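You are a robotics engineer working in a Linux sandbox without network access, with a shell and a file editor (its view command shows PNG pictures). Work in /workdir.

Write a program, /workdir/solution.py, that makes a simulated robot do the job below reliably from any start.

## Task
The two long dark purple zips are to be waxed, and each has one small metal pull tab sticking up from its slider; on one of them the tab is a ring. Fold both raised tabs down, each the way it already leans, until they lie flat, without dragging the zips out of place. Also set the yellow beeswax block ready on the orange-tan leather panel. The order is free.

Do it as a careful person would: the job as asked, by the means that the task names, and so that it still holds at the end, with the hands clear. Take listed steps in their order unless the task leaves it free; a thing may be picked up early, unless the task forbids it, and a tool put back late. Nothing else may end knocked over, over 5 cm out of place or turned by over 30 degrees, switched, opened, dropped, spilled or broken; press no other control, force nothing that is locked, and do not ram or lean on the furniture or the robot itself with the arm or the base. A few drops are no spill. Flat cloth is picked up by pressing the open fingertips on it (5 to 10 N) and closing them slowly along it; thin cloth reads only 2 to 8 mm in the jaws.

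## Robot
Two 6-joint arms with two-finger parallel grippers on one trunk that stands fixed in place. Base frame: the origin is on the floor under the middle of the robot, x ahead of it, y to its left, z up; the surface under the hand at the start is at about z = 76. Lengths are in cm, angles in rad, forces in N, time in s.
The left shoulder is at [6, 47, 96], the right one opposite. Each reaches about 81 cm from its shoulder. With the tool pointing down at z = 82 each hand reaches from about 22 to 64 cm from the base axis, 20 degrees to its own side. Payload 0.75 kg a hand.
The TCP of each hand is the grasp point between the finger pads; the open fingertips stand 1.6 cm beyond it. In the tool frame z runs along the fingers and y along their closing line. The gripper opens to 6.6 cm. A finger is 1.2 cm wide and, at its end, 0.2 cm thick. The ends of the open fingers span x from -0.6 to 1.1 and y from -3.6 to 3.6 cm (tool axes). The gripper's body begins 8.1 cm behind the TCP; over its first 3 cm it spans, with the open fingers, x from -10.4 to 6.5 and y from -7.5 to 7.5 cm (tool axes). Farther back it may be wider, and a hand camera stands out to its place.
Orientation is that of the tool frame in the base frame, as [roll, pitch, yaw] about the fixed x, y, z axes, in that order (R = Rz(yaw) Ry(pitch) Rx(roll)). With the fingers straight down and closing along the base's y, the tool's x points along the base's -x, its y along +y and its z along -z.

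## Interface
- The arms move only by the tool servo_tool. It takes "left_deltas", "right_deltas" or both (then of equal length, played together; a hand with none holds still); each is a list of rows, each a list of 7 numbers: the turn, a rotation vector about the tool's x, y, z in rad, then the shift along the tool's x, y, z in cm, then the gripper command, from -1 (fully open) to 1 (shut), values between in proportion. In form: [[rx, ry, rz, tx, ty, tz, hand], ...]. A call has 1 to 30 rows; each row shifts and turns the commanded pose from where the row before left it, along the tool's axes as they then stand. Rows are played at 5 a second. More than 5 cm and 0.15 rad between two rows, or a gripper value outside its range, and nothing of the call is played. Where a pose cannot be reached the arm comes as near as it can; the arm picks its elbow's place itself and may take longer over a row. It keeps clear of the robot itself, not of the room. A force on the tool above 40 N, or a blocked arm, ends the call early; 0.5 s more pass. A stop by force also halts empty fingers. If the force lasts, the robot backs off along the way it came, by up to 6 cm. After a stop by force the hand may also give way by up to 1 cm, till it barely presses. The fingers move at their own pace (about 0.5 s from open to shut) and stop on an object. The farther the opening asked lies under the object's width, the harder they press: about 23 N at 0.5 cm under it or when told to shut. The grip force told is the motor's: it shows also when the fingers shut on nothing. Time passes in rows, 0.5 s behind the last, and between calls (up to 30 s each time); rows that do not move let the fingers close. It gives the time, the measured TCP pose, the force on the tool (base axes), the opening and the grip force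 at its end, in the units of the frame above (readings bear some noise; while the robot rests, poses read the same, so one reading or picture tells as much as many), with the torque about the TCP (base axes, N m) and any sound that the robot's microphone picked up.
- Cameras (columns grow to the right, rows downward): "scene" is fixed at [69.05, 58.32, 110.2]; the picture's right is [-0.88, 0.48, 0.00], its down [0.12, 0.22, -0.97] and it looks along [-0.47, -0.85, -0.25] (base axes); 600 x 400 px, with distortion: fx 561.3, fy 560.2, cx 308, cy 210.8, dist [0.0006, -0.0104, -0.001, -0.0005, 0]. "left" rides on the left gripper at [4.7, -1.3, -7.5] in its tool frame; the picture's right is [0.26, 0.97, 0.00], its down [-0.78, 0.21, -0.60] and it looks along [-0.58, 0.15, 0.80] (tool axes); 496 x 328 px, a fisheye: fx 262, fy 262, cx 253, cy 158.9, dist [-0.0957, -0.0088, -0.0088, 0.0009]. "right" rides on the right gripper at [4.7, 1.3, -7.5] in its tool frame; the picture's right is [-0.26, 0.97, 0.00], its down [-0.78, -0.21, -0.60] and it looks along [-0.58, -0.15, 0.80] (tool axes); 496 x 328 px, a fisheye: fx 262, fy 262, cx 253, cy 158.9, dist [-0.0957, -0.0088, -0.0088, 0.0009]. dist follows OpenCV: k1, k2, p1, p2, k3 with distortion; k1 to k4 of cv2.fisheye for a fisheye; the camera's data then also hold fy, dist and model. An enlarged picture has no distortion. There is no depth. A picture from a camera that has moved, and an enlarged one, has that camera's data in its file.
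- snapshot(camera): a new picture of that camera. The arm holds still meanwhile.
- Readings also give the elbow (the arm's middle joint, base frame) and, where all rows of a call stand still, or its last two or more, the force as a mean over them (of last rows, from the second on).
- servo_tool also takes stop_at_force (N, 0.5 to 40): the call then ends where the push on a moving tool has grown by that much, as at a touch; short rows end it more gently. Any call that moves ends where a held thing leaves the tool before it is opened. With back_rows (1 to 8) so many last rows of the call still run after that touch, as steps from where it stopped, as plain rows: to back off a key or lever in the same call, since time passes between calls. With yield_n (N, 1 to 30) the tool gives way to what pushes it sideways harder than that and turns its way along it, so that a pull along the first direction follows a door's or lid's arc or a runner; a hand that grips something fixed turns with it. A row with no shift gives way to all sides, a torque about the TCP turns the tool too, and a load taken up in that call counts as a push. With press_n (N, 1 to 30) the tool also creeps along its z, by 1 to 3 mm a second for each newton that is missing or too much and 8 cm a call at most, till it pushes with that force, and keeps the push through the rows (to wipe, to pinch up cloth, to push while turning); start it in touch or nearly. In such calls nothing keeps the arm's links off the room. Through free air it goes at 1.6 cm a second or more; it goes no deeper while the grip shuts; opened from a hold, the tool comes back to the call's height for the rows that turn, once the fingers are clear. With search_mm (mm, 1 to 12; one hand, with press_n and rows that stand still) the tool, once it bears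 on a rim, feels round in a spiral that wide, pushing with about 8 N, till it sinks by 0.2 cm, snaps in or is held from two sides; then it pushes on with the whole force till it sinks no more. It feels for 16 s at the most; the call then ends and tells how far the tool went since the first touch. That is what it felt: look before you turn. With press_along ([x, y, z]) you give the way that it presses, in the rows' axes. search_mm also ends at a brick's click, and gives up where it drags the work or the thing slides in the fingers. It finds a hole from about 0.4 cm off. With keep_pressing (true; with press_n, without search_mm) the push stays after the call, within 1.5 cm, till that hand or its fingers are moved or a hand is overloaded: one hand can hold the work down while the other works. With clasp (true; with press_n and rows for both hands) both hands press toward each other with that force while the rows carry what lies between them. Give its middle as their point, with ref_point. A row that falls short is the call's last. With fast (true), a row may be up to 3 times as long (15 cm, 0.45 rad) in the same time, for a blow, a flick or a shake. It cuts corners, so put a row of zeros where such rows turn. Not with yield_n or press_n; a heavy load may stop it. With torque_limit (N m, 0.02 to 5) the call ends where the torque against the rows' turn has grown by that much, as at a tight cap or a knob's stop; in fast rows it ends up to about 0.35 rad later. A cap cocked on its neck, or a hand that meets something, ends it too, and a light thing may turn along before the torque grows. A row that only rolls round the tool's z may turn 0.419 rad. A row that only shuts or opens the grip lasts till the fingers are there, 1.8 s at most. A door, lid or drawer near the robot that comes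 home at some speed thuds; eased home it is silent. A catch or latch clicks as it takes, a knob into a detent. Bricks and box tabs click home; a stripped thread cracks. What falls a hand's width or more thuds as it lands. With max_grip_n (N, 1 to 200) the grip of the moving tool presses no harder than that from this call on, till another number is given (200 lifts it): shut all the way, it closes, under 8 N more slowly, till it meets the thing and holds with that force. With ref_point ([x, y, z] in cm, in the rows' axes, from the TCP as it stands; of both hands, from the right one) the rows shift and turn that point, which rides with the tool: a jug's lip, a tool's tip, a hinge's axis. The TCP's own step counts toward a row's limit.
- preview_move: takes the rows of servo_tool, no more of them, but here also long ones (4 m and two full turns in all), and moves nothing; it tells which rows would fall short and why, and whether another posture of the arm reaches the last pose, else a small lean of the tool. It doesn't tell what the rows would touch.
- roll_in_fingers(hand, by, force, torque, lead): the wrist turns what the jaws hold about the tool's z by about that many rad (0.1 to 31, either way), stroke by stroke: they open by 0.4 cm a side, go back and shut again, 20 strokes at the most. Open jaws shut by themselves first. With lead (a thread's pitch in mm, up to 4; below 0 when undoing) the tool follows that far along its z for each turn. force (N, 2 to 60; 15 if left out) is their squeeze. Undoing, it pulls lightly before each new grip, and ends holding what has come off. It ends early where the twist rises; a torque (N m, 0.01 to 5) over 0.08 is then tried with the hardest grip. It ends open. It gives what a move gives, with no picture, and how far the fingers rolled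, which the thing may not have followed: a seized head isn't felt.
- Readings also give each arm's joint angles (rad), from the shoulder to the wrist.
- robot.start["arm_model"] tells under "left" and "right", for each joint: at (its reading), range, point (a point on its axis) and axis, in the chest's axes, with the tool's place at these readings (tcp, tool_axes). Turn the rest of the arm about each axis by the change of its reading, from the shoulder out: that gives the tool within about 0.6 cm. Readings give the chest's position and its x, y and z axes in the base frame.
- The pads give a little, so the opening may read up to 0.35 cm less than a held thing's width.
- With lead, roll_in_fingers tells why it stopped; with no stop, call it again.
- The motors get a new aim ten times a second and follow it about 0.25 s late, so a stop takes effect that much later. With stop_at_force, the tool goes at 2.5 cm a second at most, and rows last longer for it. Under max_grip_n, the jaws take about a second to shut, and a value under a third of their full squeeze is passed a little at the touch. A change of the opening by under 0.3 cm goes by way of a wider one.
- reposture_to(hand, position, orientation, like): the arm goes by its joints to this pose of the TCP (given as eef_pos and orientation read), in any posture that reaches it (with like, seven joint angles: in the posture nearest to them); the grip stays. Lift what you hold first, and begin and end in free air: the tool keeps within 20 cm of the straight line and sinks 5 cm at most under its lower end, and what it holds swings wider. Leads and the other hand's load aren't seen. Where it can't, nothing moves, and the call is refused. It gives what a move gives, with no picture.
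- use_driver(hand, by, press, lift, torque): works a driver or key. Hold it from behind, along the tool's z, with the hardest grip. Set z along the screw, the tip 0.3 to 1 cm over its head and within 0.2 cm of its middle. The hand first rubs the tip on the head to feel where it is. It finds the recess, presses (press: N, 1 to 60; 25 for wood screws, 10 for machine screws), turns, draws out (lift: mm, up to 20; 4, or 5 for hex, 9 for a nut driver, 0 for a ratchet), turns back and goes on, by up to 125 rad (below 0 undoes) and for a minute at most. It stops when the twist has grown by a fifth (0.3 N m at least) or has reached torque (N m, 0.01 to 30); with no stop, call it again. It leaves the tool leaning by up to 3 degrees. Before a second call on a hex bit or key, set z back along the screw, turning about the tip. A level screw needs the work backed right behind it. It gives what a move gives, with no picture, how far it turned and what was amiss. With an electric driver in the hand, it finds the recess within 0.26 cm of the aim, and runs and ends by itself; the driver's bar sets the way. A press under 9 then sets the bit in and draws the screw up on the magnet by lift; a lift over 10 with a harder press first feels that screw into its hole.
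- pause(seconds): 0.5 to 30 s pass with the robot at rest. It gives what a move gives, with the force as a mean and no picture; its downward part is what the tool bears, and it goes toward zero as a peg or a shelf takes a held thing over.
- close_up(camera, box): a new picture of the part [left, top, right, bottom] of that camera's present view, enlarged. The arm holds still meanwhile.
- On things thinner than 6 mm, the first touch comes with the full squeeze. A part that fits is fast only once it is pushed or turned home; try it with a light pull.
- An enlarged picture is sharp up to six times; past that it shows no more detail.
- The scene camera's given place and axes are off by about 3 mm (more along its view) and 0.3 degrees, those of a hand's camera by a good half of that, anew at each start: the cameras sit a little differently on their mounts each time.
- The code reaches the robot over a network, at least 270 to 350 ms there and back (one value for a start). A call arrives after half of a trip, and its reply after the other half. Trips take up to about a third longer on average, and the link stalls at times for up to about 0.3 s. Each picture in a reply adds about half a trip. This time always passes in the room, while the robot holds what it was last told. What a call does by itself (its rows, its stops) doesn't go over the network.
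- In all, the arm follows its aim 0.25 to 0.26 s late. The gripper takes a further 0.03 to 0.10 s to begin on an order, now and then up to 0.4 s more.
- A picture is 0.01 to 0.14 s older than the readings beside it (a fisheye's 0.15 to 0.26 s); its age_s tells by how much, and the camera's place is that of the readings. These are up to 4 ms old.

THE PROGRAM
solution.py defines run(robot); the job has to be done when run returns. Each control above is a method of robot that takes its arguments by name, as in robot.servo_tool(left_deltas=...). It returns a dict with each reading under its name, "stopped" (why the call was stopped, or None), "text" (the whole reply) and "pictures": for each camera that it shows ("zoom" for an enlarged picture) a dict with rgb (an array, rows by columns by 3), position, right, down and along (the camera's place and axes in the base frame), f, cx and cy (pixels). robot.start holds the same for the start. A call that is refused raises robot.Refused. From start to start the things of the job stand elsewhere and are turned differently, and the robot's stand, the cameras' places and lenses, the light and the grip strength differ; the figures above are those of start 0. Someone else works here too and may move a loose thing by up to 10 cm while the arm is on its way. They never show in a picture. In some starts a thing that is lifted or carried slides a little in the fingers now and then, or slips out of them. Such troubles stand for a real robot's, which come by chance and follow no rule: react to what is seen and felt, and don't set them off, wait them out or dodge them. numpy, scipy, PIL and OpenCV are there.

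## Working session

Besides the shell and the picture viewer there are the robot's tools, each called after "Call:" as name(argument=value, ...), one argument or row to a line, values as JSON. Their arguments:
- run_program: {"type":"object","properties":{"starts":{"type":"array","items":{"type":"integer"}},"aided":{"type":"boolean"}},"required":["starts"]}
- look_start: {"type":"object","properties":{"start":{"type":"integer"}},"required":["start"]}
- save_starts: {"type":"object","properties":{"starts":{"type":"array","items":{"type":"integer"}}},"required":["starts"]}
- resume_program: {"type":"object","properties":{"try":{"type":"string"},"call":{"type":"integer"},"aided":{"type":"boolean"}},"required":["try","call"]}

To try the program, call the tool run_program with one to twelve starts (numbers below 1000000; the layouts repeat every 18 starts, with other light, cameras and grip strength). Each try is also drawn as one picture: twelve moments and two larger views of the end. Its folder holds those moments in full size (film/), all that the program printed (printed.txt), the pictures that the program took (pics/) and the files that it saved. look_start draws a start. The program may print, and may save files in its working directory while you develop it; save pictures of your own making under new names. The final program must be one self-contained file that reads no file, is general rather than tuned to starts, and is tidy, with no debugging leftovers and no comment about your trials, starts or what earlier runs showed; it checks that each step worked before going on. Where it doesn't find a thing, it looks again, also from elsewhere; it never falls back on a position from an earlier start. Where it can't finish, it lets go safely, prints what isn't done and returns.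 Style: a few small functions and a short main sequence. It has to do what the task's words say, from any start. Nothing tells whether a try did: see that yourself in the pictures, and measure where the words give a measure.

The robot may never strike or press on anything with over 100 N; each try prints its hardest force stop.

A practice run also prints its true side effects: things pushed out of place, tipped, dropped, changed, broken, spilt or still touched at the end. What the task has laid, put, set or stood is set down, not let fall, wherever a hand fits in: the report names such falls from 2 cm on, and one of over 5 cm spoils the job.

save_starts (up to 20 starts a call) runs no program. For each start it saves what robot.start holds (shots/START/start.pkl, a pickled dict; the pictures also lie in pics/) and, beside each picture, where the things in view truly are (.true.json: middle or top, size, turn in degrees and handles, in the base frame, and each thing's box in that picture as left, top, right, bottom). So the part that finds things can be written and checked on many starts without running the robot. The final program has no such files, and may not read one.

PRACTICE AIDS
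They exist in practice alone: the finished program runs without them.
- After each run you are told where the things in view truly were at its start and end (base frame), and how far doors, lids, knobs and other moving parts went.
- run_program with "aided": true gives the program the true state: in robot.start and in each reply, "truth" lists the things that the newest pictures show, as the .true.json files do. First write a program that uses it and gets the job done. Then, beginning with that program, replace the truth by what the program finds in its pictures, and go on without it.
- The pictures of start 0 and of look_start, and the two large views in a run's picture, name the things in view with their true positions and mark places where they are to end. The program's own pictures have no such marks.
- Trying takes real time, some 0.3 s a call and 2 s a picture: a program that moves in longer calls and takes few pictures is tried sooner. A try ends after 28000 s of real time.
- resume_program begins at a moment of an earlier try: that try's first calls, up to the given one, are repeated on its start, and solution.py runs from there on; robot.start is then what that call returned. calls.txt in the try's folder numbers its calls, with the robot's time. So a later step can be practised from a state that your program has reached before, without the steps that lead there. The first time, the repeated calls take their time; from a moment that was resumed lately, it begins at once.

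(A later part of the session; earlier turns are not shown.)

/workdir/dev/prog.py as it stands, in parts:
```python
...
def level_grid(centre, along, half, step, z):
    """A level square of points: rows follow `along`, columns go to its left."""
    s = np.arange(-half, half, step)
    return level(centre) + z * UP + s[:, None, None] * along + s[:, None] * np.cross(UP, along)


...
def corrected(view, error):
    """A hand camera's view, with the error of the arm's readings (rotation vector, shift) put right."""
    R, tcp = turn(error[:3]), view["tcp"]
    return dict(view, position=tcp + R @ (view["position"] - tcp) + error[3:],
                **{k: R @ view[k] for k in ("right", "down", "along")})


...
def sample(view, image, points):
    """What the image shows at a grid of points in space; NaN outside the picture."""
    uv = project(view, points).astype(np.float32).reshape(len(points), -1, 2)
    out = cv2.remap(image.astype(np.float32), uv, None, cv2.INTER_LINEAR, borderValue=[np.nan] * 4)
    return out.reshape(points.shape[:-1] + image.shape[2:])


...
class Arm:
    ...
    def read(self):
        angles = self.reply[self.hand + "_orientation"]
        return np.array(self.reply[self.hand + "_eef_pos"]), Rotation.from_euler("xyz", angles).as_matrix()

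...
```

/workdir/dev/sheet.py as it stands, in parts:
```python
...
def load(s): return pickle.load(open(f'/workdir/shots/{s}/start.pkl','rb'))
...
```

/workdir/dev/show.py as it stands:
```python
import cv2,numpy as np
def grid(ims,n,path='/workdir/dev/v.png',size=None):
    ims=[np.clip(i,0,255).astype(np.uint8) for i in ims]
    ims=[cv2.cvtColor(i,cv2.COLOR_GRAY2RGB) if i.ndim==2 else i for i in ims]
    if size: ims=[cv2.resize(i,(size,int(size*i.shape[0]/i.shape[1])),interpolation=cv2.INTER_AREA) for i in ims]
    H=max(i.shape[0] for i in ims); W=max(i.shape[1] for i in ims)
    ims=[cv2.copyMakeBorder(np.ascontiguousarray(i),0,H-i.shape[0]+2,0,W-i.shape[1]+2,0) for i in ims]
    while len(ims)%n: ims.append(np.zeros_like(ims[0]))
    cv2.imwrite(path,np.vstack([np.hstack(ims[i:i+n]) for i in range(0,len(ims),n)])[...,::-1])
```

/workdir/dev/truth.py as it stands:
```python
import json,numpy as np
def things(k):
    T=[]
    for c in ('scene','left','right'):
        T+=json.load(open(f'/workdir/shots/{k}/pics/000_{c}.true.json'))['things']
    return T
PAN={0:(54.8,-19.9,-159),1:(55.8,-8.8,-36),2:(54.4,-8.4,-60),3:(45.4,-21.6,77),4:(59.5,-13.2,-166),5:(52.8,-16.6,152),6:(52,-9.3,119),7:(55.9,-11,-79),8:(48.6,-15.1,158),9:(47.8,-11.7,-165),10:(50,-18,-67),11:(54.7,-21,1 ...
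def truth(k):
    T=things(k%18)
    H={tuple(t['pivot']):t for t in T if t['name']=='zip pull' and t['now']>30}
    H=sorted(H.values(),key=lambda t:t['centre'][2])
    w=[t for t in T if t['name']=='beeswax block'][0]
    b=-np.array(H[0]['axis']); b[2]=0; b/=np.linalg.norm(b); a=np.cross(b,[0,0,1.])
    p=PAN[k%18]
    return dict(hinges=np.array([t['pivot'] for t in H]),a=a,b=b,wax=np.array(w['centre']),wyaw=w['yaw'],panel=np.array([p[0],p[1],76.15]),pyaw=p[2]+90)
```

```bash
cd /workdir; awk '/>> transfer/,/<< transfer/' runs/013_start57/trace.txt | sed -n '14,58p' | cut -c1-150
```

```text
238 r [ 31.32 -21.43  78.21] [-0.48 -0.19 -0.86] [2.3, 3.3, 6.1] 6.58  [('beesw', 125.0, [31.2, -20.6, 77.0])]
239 r [ 31.26 -21.53  77.92] [-0.45 -0.12 -0.87] [1.5, 3.0, 6.2] 6.58  [('beesw', 125.0, [31.2, -20.6, 77.0])]
240 r [ 31.27 -21.53  77.53] [-0.45 -0.07 -0.78] [1.6, 0.7, 5.5] 6.58  [('beesw', 125.0, [31.2, -20.6, 77.0])]
241 r [ 31.28 -21.52  77.23] [-0.45 -0.04 -0.78] [2.5, 1.2, 4.9] 6.58  [('beesw', 125.0, [31.2, -20.6, 77.0])]
242 r [ 31.22 -21.57  76.83] [-0.4   0.04 -0.68] [-1.9, -1.2, 5.3] 6.58  [('beesw', 125.0, [31.2, -20.6, 77.0])]
243 r [ 31.22 -21.56  76.56] [-0.37  0.11 -0.71] [-1.6, -1.8, 4.7] 6.58  [('beesw', 125.0, [31.2, -20.6, 77.0])]
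<< glide None
245 r [ 31.23 -21.55  76.51] [-0.38  0.1  -0.66] [-2.9, -3.4, 4.9] 3.89  [('beesw', 125.0, [31.1, -20.7, 77.0])]
246 r [ 31.24 -21.53  76.52] [-0.11  0.36  0.13] [3.9, 4.0, -2.7] 3.89  [('beesw', 125.0, [31.1, -20.6, 77.0])]
248 r [ 31.37 -21.37  76.82] [0.03 0.47 0.63] [5.4, 2.9, -8.8] 3.89  [('beesw', 125.0, [31.2, -20.5, 77.3])]
249 r [ 31.56 -21.08  77.52] [0.1  0.46 0.75] [0.6, 1.9, -10.1] 3.89  [('beesw', 125.0, [31.4, -20.2, 78.0])]
250 r [ 31.83 -20.78  78.39] [0.08 0.42 0.68] [0.4, 1.4, -9.7] 3.89  [('beesw', 125.0, [31.7, -19.9, 78.8])]
>> carry
251 r [ 32.33 -21.11  78.77] [0.12 0.24 0.33] [-5.5, -4.9, -5.1] 3.89  [('beesw', 119.0, [32.2, -20.2, 79.2])]
252 r [ 33.06 -21.04  79.14] [ 0.02  0.1  -0.31] [-9.6, -7.6, 0.5] 3.89  [('beesw', 113.0, [33.0, -20.1, 79.6])]
253 r [ 33.56 -21.25  78.76] [ 0.13  0.23 -0.46] [-9.5, -7.9, 3.2] 3.89  [('beesw', 107.0, [33.6, -20.3, 79.2])]
254 r [ 34.28 -21.29  78.51] [ 0.03  0.21 -0.43] [-9.5, -8.5, 2.1] 3.89  [('beesw', 100.0, [34.4, -20.3, 79.0])]
255 r [ 34.96 -21.31  78.46] [-0.03  0.16 -0.37] [-11.7, -8.8, 1.2] 4.0  [('beesw', 94.0, [35.1, -20.4, 78.6])]
256 r [ 35.56 -21.41  78.58] [-0.03  0.18 -0.43] [-11.3, -9.0, 1.1] 3.89  [('beesw', 88.0, [35.7, -20.6, 78.0])]
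257 r [ 36.19 -21.5   78.61] [-0.04  0.2  -0.47] [-11.6, -8.8, 1.9] 3.89  [('beesw', 82.0, [36.4, -20.7, 78.0])]
258 r [ 36.84 -21.44  78.53] [-0.08  0.07 -0.41] [-11.8, -9.1, 1.7] 3.89  [('beesw', 75.0, [37.1, -20.7, 77.9])]
259 r [ 37.41 -21.54  78.64] [-0.03  0.09 -0.45] [-11.8, -7.8, 2.3] 3.89  [('beesw', 69.0, [37.7, -20.7, 78.1])]
260 r [ 37.99 -21.72  78.63] [-0.01  0.2  -0.44] [-11.3, -8.3, 1.5] 3.89  [('beesw', 63.0, [38.3, -20.9, 78.1])]
262 r [ 38.64 -21.78  78.71] [-0.04  0.18 -0.5 ] [-12.6, -8.9, 1.2] 3.89  [('beesw', 57.0, [39.0, -21.0, 78.1])]
263 r [ 39.19 -21.81  78.73] [ 0.03  0.15 -0.54] [-12.1, -8.8, 1.3] 3.89  [('beesw', 51.0, [39.5, -21.0, 78.2])]
264 r [ 39.82 -21.88  78.71] [ 0.    0.15 -0.53] [-13.0, -9.6, 0.8] 3.89  [('beesw', 45.0, [40.2, -21.2, 78.1])]
265 r [ 40.35 -21.96  78.69] [ 0.08  0.15 -0.5 ] [-12.6, -8.0, 2.1] 3.89  [('beesw', 38.0, [40.8, -21.2, 78.1])]
266 r [ 40.99 -21.99  78.77] [ 0.05  0.11 -0.52] [-12.5, -7.8, 1.0] 3.89  [('beesw', 32.0, [41.4, -21.3, 78.2])]
267 r [ 41.59 -22.15  78.7 ] [ 0.07  0.2  -0.44] [-14.0, -9.2, 1.5] 3.89  [('beesw', 26.0, [42.0, -21.5, 78.1])]
268 r [ 42.21 -22.25  78.82] [ 0.05  0.23 -0.49] [-13.5, -9.6, 2.0] 3.89  [('beesw', 20.0, [42.7, -21.6, 78.3])]
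269 r [ 42.78 -22.24  78.8 ] [ 0.09  0.15 -0.47] [-13.9, -8.7, 1.6] 3.89  [('beesw', 14.0, [43.2, -21.6, 78.2])]
270 r [ 43.41 -22.29  78.83] [ 0.07  0.14 -0.46] [-14.0, -9.1, 1.2] 3.89  [('beesw', 8.0, [43.9, -21.7, 78.3])]
271 r [ 44.04 -22.44  78.85] [ 0.05  0.22 -0.45] [-14.6, -9.0, 1.5] 3.89  [('beesw', 1.0, [44.5, -21.9, 78.3])]
272 r [ 44.66 -22.4   78.96] [ 0.04  0.11 -0.53] [-14.5, -8.2, 1.2] 3.89  [('beesw', -5.0, [45.1, -21.9, 78.4])]
274 r [ 45.21 -22.41  78.93] [ 0.1   0.06 -0.53] [-15.0, -8.4, 2.1] 3.89  [('beesw', -11.0, [45.7, -21.9, 78.3])]
<< carry None
>> glide
274 r [ 45.3  -22.39  78.84] [ 0.07  0.08 -0.74] [-12.8, -7.9, 7.1] 3.89  [('beesw', -12.0, [45.7, -21.9, 78.3])]
276 r [ 45.31 -22.39  78.58] [ 0.06  0.11 -0.78] [-12.1, -8.0, 8.0] 3.89  [('beesw', -12.0, [45.9, -21.9, 78.1])]
277 r [ 45.37 -22.37  78.37] [-0.01  0.12 -0.87] [-12.7, -8.0, 7.5] 3.89  [('beesw', -12.0, [46.0, -21.9, 78.0])]
278 r [ 45.47 -22.29  78.11] [-0.16  0.05 -0.91] [-8.3, -4.3, 8.1] 3.89  [('beesw', -12.0, [46.1, -21.9, 77.8])]
279 r [ 45.57 -22.21  77.98] [-0.38 -0.06 -1.08] [-0.3, 0.2, 8.1] 3.89  [('beesw', -12.0, [46.3, -21.8, 77.7])]
280 r [ 45.59 -22.22  77.78] [-0.58 -0.15 -1.18] [3.6, 2.8, 8.3] 3.89  [('beesw', -12.0, [46.3, -21.8, 77.5])]
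281 r [ 45.42 -22.31  77.48] [-0.62 -0.15 -1.18] [7.1, 4.8, 7.3] 3.89  [('beesw', -12.0, [46.2, -21.9, 77.3])]
<< glide None
```

View /workdir/runs/013_start57/film.png

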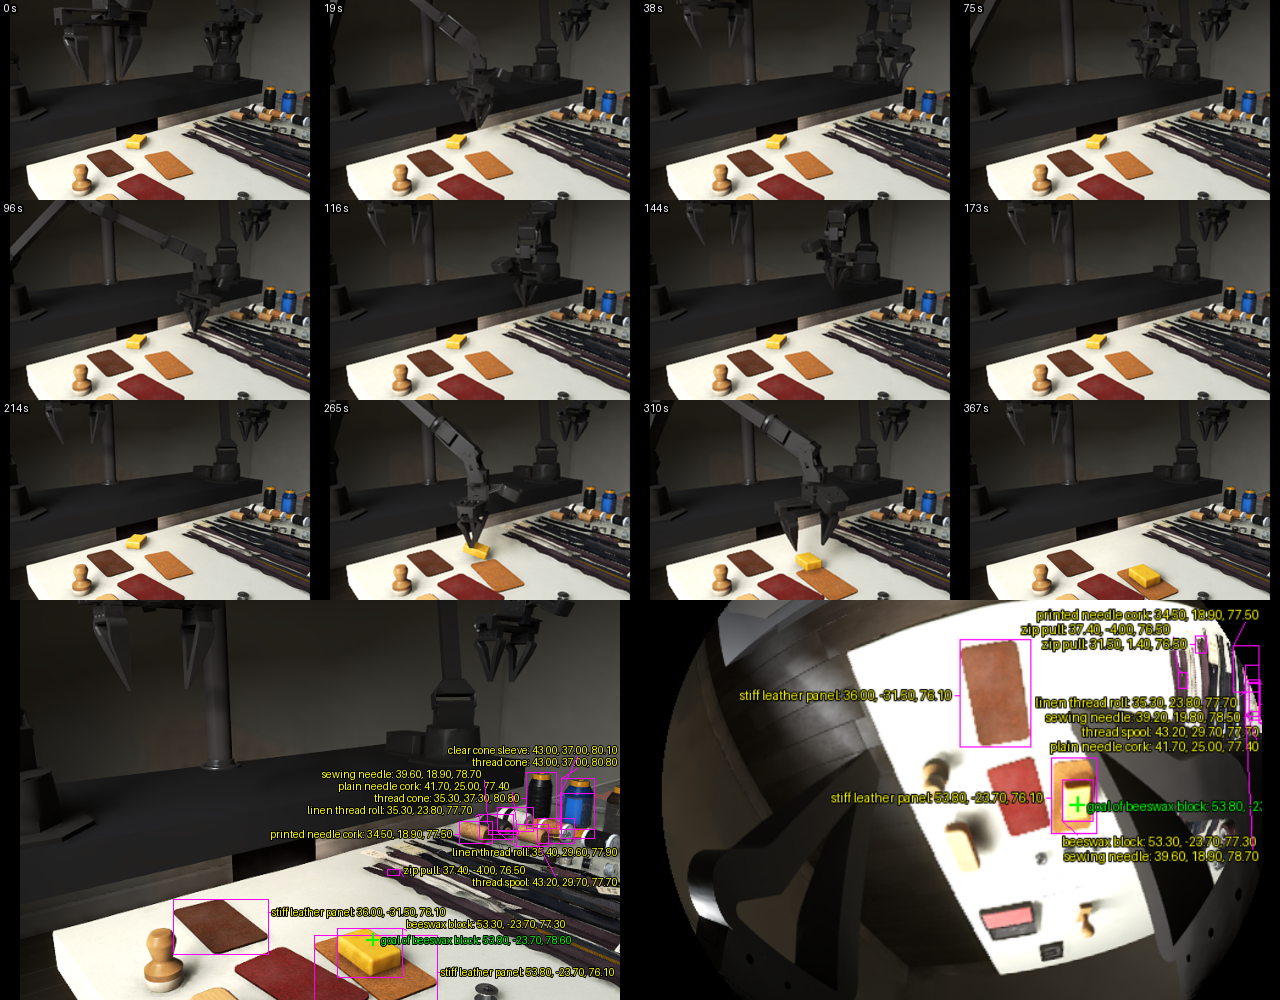

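```bash
cd /workdir; ls runs/013_start58/film; python - <<'E'
import pickle,sys,numpy as np
sys.path.insert(0,'dev')
import prog as P
from show import grid
from truth import truth
L=[e for e in pickle.load(open('runs/013_start58/log.pkl','rb')) if 'views' in e]
T=truth(58); h=T['hinges'][1]
ims=[]
for e in L:
    for k in (7,5,3):
        v=P.corrected(e['views'][k],e['errors'][k])
        g=P.level_grid(h+[0,0,0],-T['a'],5.0,0.024,76.5)
        ims.append(np.nan_to_num(P.sample(v,v['rgb'],g))[::-1,::-1])
grid(ims,3)
print(T)
E
```

```text
00_0s.png
01_13s.png
02_39s.png
03_60s.png
04_88s.png
05_104s.png
06_135s.png
07_162s.png
08_194s.png
09_224s.png
10_277s.png
11_314s.png
{'hinges': array([[58.2,  6.7, 76.5],
       [59.2, 13.4, 76.5]]), 'a': array([ 0.69707839, -0.71699492,  0.        ]), 'b': array([0.71699492, 0.69707839, 0.        ]), 'wax': array([43.8, -1.9, 77. ]), 'wyaw': -99.0, 'panel': array([ 59.5 , -13.2 ,  76.15]), 'pyaw': -76}
```

View /workdir/dev/v.png

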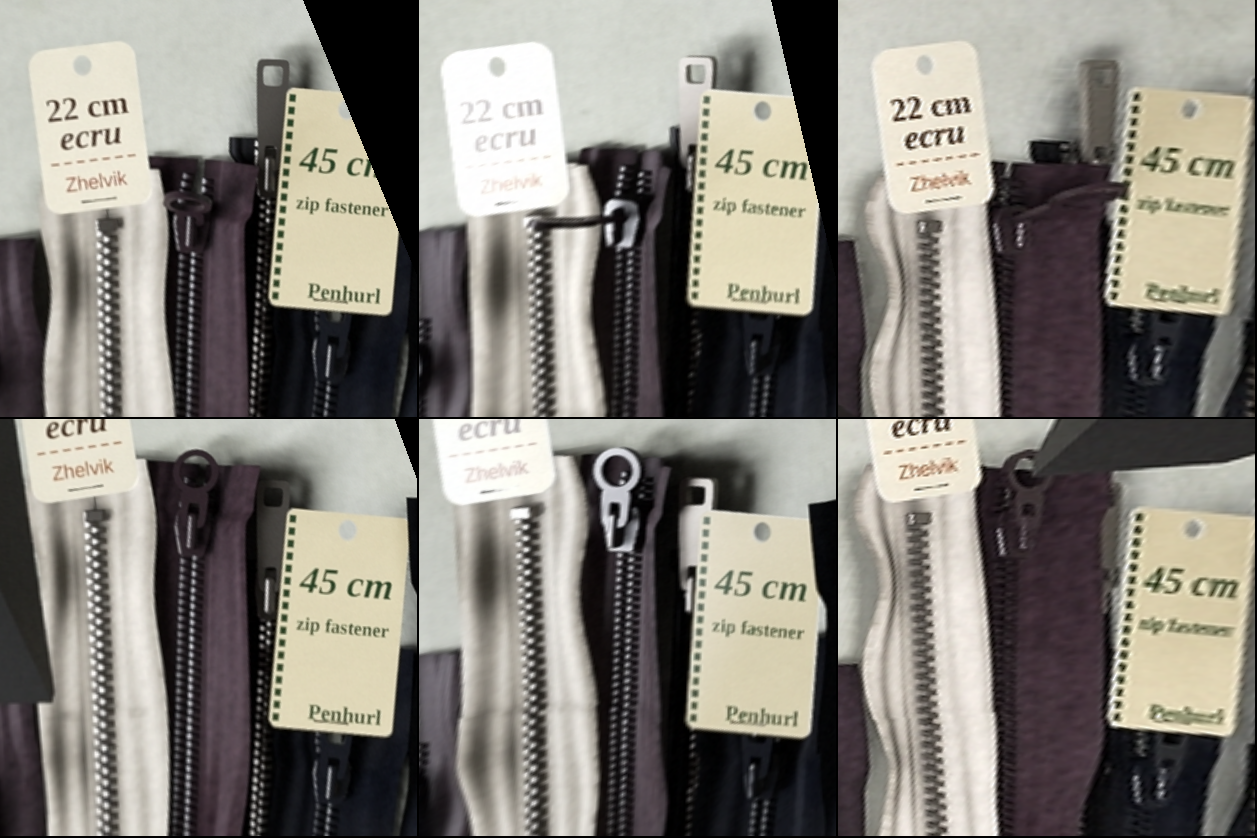

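```bash
cd /workdir; python - <<'E'
import cv2,sys
sys.path.insert(0,'dev')
from show import grid
ims=[cv2.imread(f'runs/013_start58/film/{n}.png')[...,::-1] for n in ('04_88s','05_104s','06_135s')]
print(ims[0].shape)
grid([cv2.resize(i[240:400,340:560],None,fx=2.9,fy=2.9,interpolation=cv2.INTER_CUBIC) for i in ims],2)
E
for r in runs/01[1-3]_*; do python - $r <<'E'
import sys,re,ast,numpy as np
r=sys.argv[1]
L=open(r+'/trace.txt').read().split('\n')
tabs=None;k=0;out=[]
for i,l in enumerate(L):
    if l.startswith('<< raised_tabs') and '(' in l:
        tabs=[tuple(map(float,x.split(','))) for x in re.findall(r'\(([^)]*)\)',l)];k=0
    if l.startswith('>> fold'): f0=i
    if l.startswith('<< glide') : g=i
    if l.startswith('<< press') and tabs and k<len(tabs):
        t=tabs[k];k+=1
        a=np.array([np.cos(np.radians(t[2])),np.sin(np.radians(t[2]))]); b=np.array([-a[1],a[0]])
        def P(l):
            tip=np.array(re.findall(r'\[([^\]]*)\]',l)[0].split(),float)
            tr=ast.literal_eval(l[l.index('[(') :]) if '[(' in l else []
            tr=min(tr,key=lambda x:np.hypot(x[2][0]-t[0],x[2][1]-t[1])) if tr else None
            return tip,tr
        tip0,tr0=P(L[g-1]); tip,tr=P(L[i-1])
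        ring = (abs(abs(t[2])-180)<20) or t[2]>100
        out.append(f"{'ring' if ring else 'tab '} {L[i-1].split()[1]} glide: {(tip0[:2]-t[:2])@a:.2f} z{tip0[2]:.2f} {tr0 and tr0[1]:5} press: {(tip[:2]-t[:2])@a:.2f},{(tip[:2]-t[:2])@b:5.2f} z{tip[2]:.2f} hz {tr and tr[2][2]}")
print(r[5:].ljust(12),' | '.join(sorted(out)))
E
done
```

```text
(400, 640, 3)
011_start1   ring l glide: 1.11 z76.72  -0.0 press: 1.10, 0.00 z76.69 hz 76.5 | tab  l glide: 1.26 z76.83  -0.0 press: 1.38, 0.06 z76.76 hz 76.5
011_start10  ring l glide: 1.20 z76.62   6.7 press: 1.27,-0.14 z76.40 hz 76.4 | tab  r glide: 1.25 z76.68  18.1 press: 1.29, 0.01 z76.13 hz 76.4
012_start12  ring l glide: 1.09 z76.75   0.7 press: 1.15,-0.06 z76.67 hz 76.4 | tab  l glide: 1.15 z76.71  -0.0 press: 1.29,-0.27 z76.70 hz 76.4
012_start19  ring l glide: 1.16 z76.76  -0.0 press: 1.08,-0.07 z76.73 hz 76.5 | tab  l glide: 1.20 z76.83  -0.0 press: 1.40,-0.01 z76.74 hz 76.5
012_start24  ring l glide: 1.25 z76.62   3.6 press: 1.34,-0.11 z76.44 hz 76.4 | tab  l glide: 1.20 z76.73  13.0 press: 1.29,-0.01 z76.40 hz 76.5
012_start28  ring l glide: 1.12 z76.56  10.0 press: 1.16,-0.23 z76.38 hz 76.5 | tab  r glide: 1.36 z76.85  14.6 press: 1.29, 0.00 z76.35 hz 76.4
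012_start34  ring l glide: 1.20 z76.71  -0.0 press: 1.23,-0.01 z76.62 hz 76.4 | tab  l glide: 1.06 z76.68   0.3 press: 1.22, 0.06 z76.62 hz 76.5
012_start43  ring l glide: 1.18 z76.73  -0.0 press: 1.13,-0.12 z76.67 hz 76.4 | tab  l glide: 1.14 z76.73   1.8 press: 1.35, 0.10 z76.65 hz 76.5
012_start8   ring l glide: 1.18 z76.70  -0.0 press: 1.17, 0.01 z76.67 hz 76.4 | tab  l glide: 1.27 z76.75   0.8 press: 1.33, 0.03 z76.70 hz 76.4
012_start9   ring l glide: 1.04 z76.72  -0.2 press: 1.05, 0.09 z76.73 hz 76.4 | tab  l glide: 1.26 z76.81   1.3 press: 1.41,-0.02 z76.73 hz 76.4
013_start54  ring l glide: 1.21 z76.72   2.6 press: 1.25, 0.03 z76.58 hz 76.4 | tab  r glide: 1.15 z76.77  23.8 press: 1.22, 0.07 z76.19 hz 76.4
013_start56  ring l glide: 1.20 z76.70   6.8 press: 1.39,-0.01 z76.44 hz 76.7 | tab  l glide: 1.19 z76.71  12.2 press: 1.30, 0.06 z76.45 hz 76.5
013_start57  ring l glide: 1.12 z76.74  -0.0 press: 1.13, 0.03 z76.67 hz 76.4 | tab  r glide: 1.24 z76.73  27.2 press: 1.26,-0.04 z76.02 hz 76.4
013_start58  ring l glide: 1.17 z76.81   6.9 press: 1.44,-0.03 z76.11 hz 77.3 | tab  l glide: 1.20 z76.67   1.0 press: 1.36, 0.03 z76.61 hz 76.5
013_start59  ring l glide: 1.12 z76.75   4.7 press: 1.16,-0.04 z76.59 hz 76.4 | tab  r glide: 1.14 z76.71  16.0 press: 1.27,-0.05 z76.20 hz 76.4
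013_start65  ring l glide: 1.18 z76.70  11.6 press: 1.31,-0.11 z76.32 hz 76.5 | tab  r glide: 1.10 z76.75  13.1 press: 1.22, 0.01 z76.48 hz 76.4
013_start67  ring r glide: 1.12 z76.69  18.6 press: 1.17, 0.05 z76.37 hz 76.4 | tab  r glide: 1.16 z76.66   6.6 press: 1.37,-0.02 z76.41 hz 76.4
013_start68  ring l glide: 1.16 z76.75   1.9 press: 1.24, 0.06 z76.63 hz 76.4 | tab  l glide: 1.28 z76.68   1.4 press: 1.43,-0.01 z76.57 hz 76.5
013_start69  ring l glide: 1.19 z76.64   5.2 press: 1.23,-0.01 z76.49 hz 76.4 | tab  r glide: 1.15 z76.72  10.5 press: 1.29, 0.07 z76.39 hz 76.4
013_start71  ring l glide: 1.18 z76.76  10.0 press: 1.28,-0.09 z76.46 hz 76.5 | tab  r glide: 1.18 z76.65   6.1 press: 1.32, 0.15 z76.51 hz 76.5
```

View /workdir/dev/v.png

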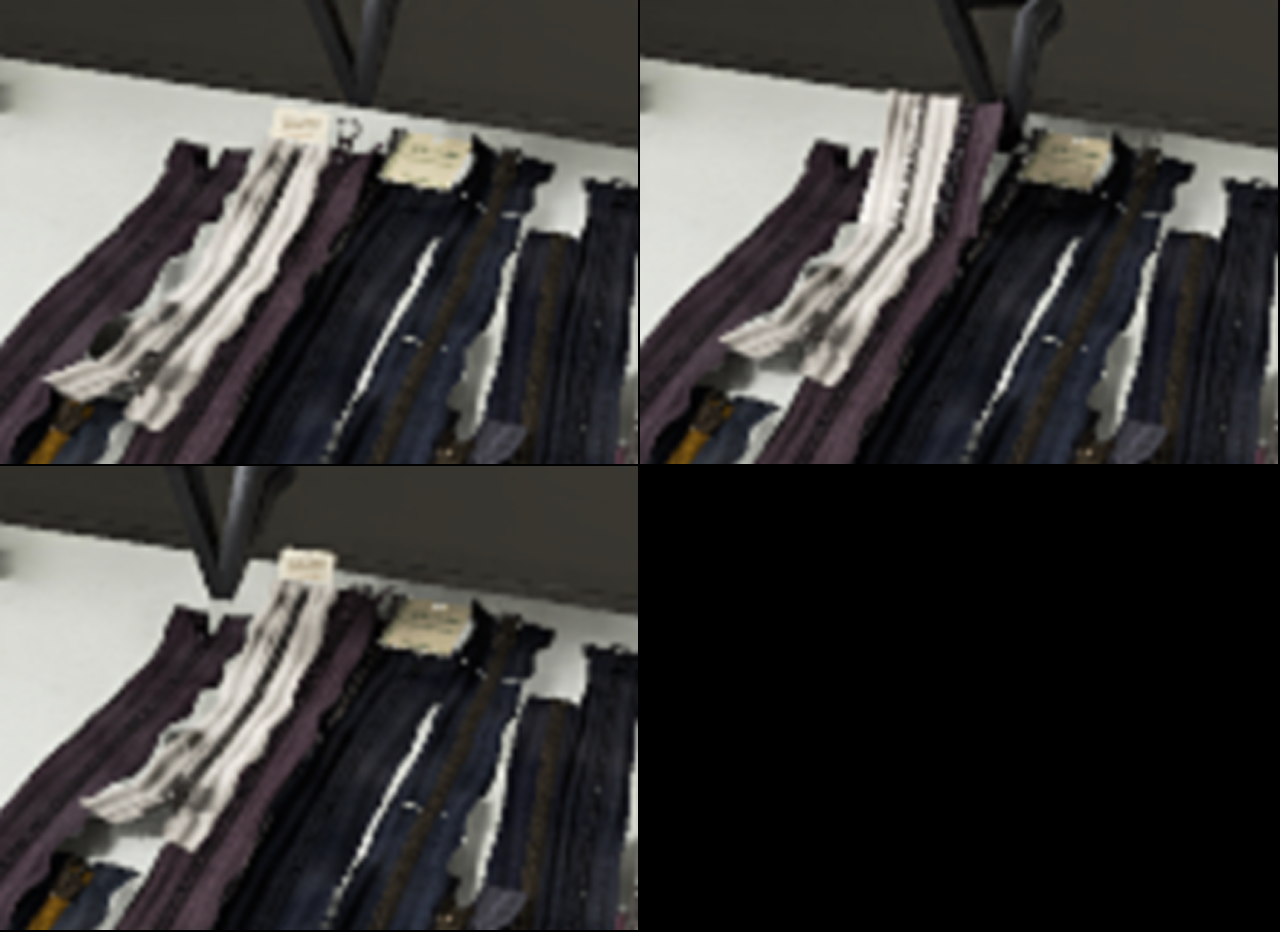

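```bash
cd /workdir; cat > dev/folds.py <<'E'
import sys,re,ast,numpy as np
E={'ring':[],'tab':[]}
for r in sys.argv[1:]:
    L=open(r+'/trace.txt').read().split('\n')
    tabs=None;k=0;out=[]
    for i,l in enumerate(L):
        if l.startswith('<< raised_tabs') and '(' in l:
            tabs=[tuple(map(float,x.split(','))) for x in re.findall(r'\(([^)]*)\)',l)];k=0
        if l.startswith('>> fold'): f0=i
        if l.startswith('<< press') and tabs and k<len(tabs):
            t=tabs[k];k+=1
            a=np.array([np.cos(np.radians(t[2])),np.sin(np.radians(t[2]))]); b=np.array([-a[1],a[0]])
            R=[]
            for m in L[f0:i]:
                if m[0] in '<>' or '[(' not in m: continue
                tip=np.array(re.findall(r'\[([^\]]*)\]',m)[0].split(),float)
                tr=min(ast.literal_eval(m[m.index('[('):]),key=lambda x:np.hypot(x[2][0]-t[0],x[2][1]-t[1]))
                R.append([(tip[:2]-t[:2])@a,tip[2],tr[1],tr[2][2]])
            if not R: continue
            R=np.array(R); ring='ring' if (abs(abs(t[2])-180)<20) or t[2]>100 else 'tab'
            fl=R[R[:,2]<0.5]
            zf=fl[0,1] if len(fl) else R[-1,1]
            m=(R[:,2]>12)&(R[:,2]<50)
            e=(R[m,1]-zf)/np.tan(np.radians(R[m,2]))-0.2-R[m,0]
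            em=np.median(e) if len(e) else np.nan
            E[ring].append(em)
            out.append(f"{ring:4} e={em:5.2f} n{m.sum()} sd{np.std(e) if len(e) else 0:.2f} d={R[-1,0]:.2f} true {R[-1,0]+em:.2f} zf{zf:.2f} end {R[-1,2]:4} hz{R[:,3].max()}")
    print(r[5:].ljust(13),' | '.join(sorted(out)))
for k,v in E.items(): print(k,np.nanmean(v).round(2),np.nanstd(v).round(2))
E
python dev/folds.py runs/01[1-3]_*
```

```text
011_start1    ring e= 0.02 n5 sd0.05 d=1.10 true 1.12 zf76.79 end -0.1 hz76.5 | tab  e=-0.19 n2 sd0.05 d=1.38 true 1.19 zf76.83 end -0.1 hz76.5
011_start10   ring e= 0.09 n3 sd0.01 d=1.27 true 1.36 zf76.44 end -0.2 hz76.5 | tab  e= 0.16 n3 sd0.02 d=1.29 true 1.45 zf76.16 end -0.2 hz76.5
012_start12   ring e= 0.01 n3 sd0.03 d=1.15 true 1.16 zf76.70 end -0.2 hz76.5 | tab  e=-0.02 n3 sd0.03 d=1.29 true 1.27 zf76.71 end -0.1 hz76.5
012_start19   ring e=-0.25 n2 sd0.02 d=1.08 true 0.83 zf76.82 end -0.1 hz76.5 | tab  e= 0.10 n3 sd0.03 d=1.40 true 1.49 zf76.83 end -0.1 hz76.5
012_start24   ring e=-0.02 n4 sd0.02 d=1.34 true 1.32 zf76.52 end -0.1 hz76.5 | tab  e=-0.13 n3 sd0.05 d=1.29 true 1.16 zf76.42 end -0.1 hz76.5
012_start28   ring e=-0.40 n1 sd0.00 d=1.16 true 0.76 zf76.39 end -0.0 hz76.5 | tab  e= 0.29 n5 sd0.04 d=1.29 true 1.58 zf76.39 end -0.2 hz76.5
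012_start34   ring e=-0.09 n2 sd0.00 d=1.23 true 1.15 zf76.71 end -0.1 hz76.5 | tab  e=-0.16 n3 sd0.07 d=1.22 true 1.06 zf76.68 end -0.1 hz76.5
012_start43   ring e=-0.11 n2 sd0.03 d=1.13 true 1.02 zf76.73 end -0.1 hz76.5 | tab  e=-0.24 n2 sd0.03 d=1.35 true 1.11 zf76.66 end -0.1 hz76.5
012_start8    ring e=-0.18 n2 sd0.01 d=1.17 true 0.99 zf76.70 end -0.1 hz76.5 | tab  e= 0.03 n2 sd0.02 d=1.33 true 1.36 zf76.71 end -0.1 hz76.5
012_start9    ring e=-0.28 n1 sd0.00 d=1.05 true 0.77 zf76.76 end -0.1 hz76.5 | tab  e= 0.26 n3 sd0.01 d=1.41 true 1.67 zf76.76 end -0.2 hz76.5
013_start54   ring e=-0.05 n3 sd0.04 d=1.25 true 1.20 zf76.62 end -0.1 hz76.5 | tab  e=-0.10 n2 sd0.01 d=1.22 true 1.12 zf76.22 end -0.1 hz76.5
013_start56   ring e= 0.14 n4 sd0.07 d=1.39 true 1.53 zf76.49 end -0.1 hz76.7 | tab  e=-0.36 n2 sd0.12 d=1.30 true 0.94 zf76.46 end -0.1 hz76.5
013_start57   ring e=-0.09 n3 sd0.01 d=1.13 true 1.05 zf76.74 end -0.1 hz76.5 | tab  e=-0.13 n3 sd0.02 d=1.26 true 1.13 zf76.05 end -0.2 hz76.5
013_start58   ring e= 0.60 n3 sd0.05 d=1.44 true 2.05 zf76.55 end -0.0 hz77.3 | tab  e=-0.82 n1 sd0.00 d=1.36 true 0.55 zf76.61 end -0.0 hz76.5
013_start59   ring e=-0.11 n3 sd0.02 d=1.16 true 1.05 zf76.62 end -0.1 hz76.5 | tab  e= 0.16 n3 sd0.03 d=1.27 true 1.43 zf76.26 end -0.2 hz76.5
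013_start65   ring e= 0.08 n3 sd0.01 d=1.31 true 1.40 zf76.40 end -0.1 hz76.5 | tab  e=-0.26 n3 sd0.05 d=1.22 true 0.97 zf76.53 end -0.1 hz76.5
013_start67   ring e=-0.50 n2 sd0.01 d=1.17 true 0.67 zf76.41 end -0.1 hz76.5 | tab  e= 0.53 n4 sd0.04 d=1.37 true 1.90 zf76.43 end -0.3 hz76.5
013_start68   ring e=-0.04 n2 sd0.05 d=1.24 true 1.21 zf76.66 end -0.1 hz76.5 | tab  e=-0.10 n3 sd0.02 d=1.43 true 1.33 zf76.61 end -0.1 hz76.5
013_start69   ring e=-0.37 n3 sd0.01 d=1.23 true 0.86 zf76.53 end -0.1 hz76.5 | tab  e= 0.18 n3 sd0.05 d=1.29 true 1.47 zf76.41 end -0.2 hz76.5
013_start71   ring e=-0.11 n3 sd0.02 d=1.28 true 1.16 zf76.50 end -0.1 hz76.5 | tab  e=-0.04 n3 sd0.02 d=1.32 true 1.28 zf76.50 end -0.1 hz76.5
ring -0.08 0.23
tab -0.04 0.28
```

```bash
cd /workdir; cat dev/sheet.py | head -20; cat > dev/tips.py <<'E'
import sys,pickle,numpy as np,cv2
sys.path.insert(0,'dev')
import prog as P
from show import grid
from scipy.spatial.transform import Rotation
def toolview(k,h):
    s=pickle.load(open(f'/workdir/shots/{k}/start.pkl','rb'))
    v=s['pictures'][h]; p=np.array(s[h+'_eef_pos']); R=Rotation.from_euler('xyz',s[h+'_orientation']).as_matrix()
    return dict(v,position=(np.array(v['position'])-p)@R,**{a:np.array(v[a])@R for a in ('right','down','along')})
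def flat(v,step=0.02):
    # plane z=1.6 in tool axes; rows: x from +2.5 down to -2.5, cols y
    x=np.arange(-1.5,2.0,step); y=np.arange(-5.5,5.5,step)
    g=np.stack(np.broadcast_arrays(x[:,None],y[None,:],1.6),-1)
    return np.nan_to_num(P.sample(v,v['rgb'],g))
if __name__=='__main__':
    ims=[]
    for k,h in ((58,'left'),(67,'right'),(28,'left'),(12,'left'),(9,'left'),(56,'left'),(69,'left'),(71,'left')):
        v=toolview(k,h); print(k,v['position'].round(2),v['along'].round(3))
        f=255*(flat(v)/255)**0.6
        for yy in (-3.3,0,3.3): f[:,int((yy+5.5)/0.02)]=[255,0,0]
        f[int(1.5/0.02)]=[255,0,0]
        ims.append(f)
    grid(ims,2)
E
python dev/tips.py
```

```text
import pickle, numpy as np, cv2, sys
def load(s): return pickle.load(open(f'/workdir/shots/{s}/start.pkl','rb'))
if __name__=='__main__':
  for k in range(0,18,3):
    rows=[]
    for s in range(k,k+3):
        p=load(s)['pictures']
        ims=[cv2.copyMakeBorder(p[c]['rgb'],0,400-p[c]['rgb'].shape[0],0,0,0) for c in ('scene','right','left')]
        r=np.ascontiguousarray(np.hstack(ims)); cv2.putText(r,str(s),(10,30),0,1,(0,255,0),2)
        rows.append(r)
    cv2.imwrite(f'/workdir/dev/sheet{k}.png',np.vstack(rows)[...,::-1])
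58 [ 4.74 -1.19 -7.52] [-0.577  0.154  0.802]
67 [ 4.6   1.23 -7.63] [-0.577 -0.153  0.802]
28 [ 4.72 -1.19 -7.55] [-0.577  0.152  0.803]
12 [ 4.72 -1.26 -7.52] [-0.578  0.151  0.802]
9 [ 4.67 -1.26 -7.52] [-0.577  0.153  0.802]
56 [ 4.68 -1.25 -7.5 ] [-0.576  0.152  0.803]
69 [ 4.73 -1.23 -7.52] [-0.577  0.154  0.802]
71 [ 4.69 -1.22 -7.52] [-0.578  0.154  0.801]
```

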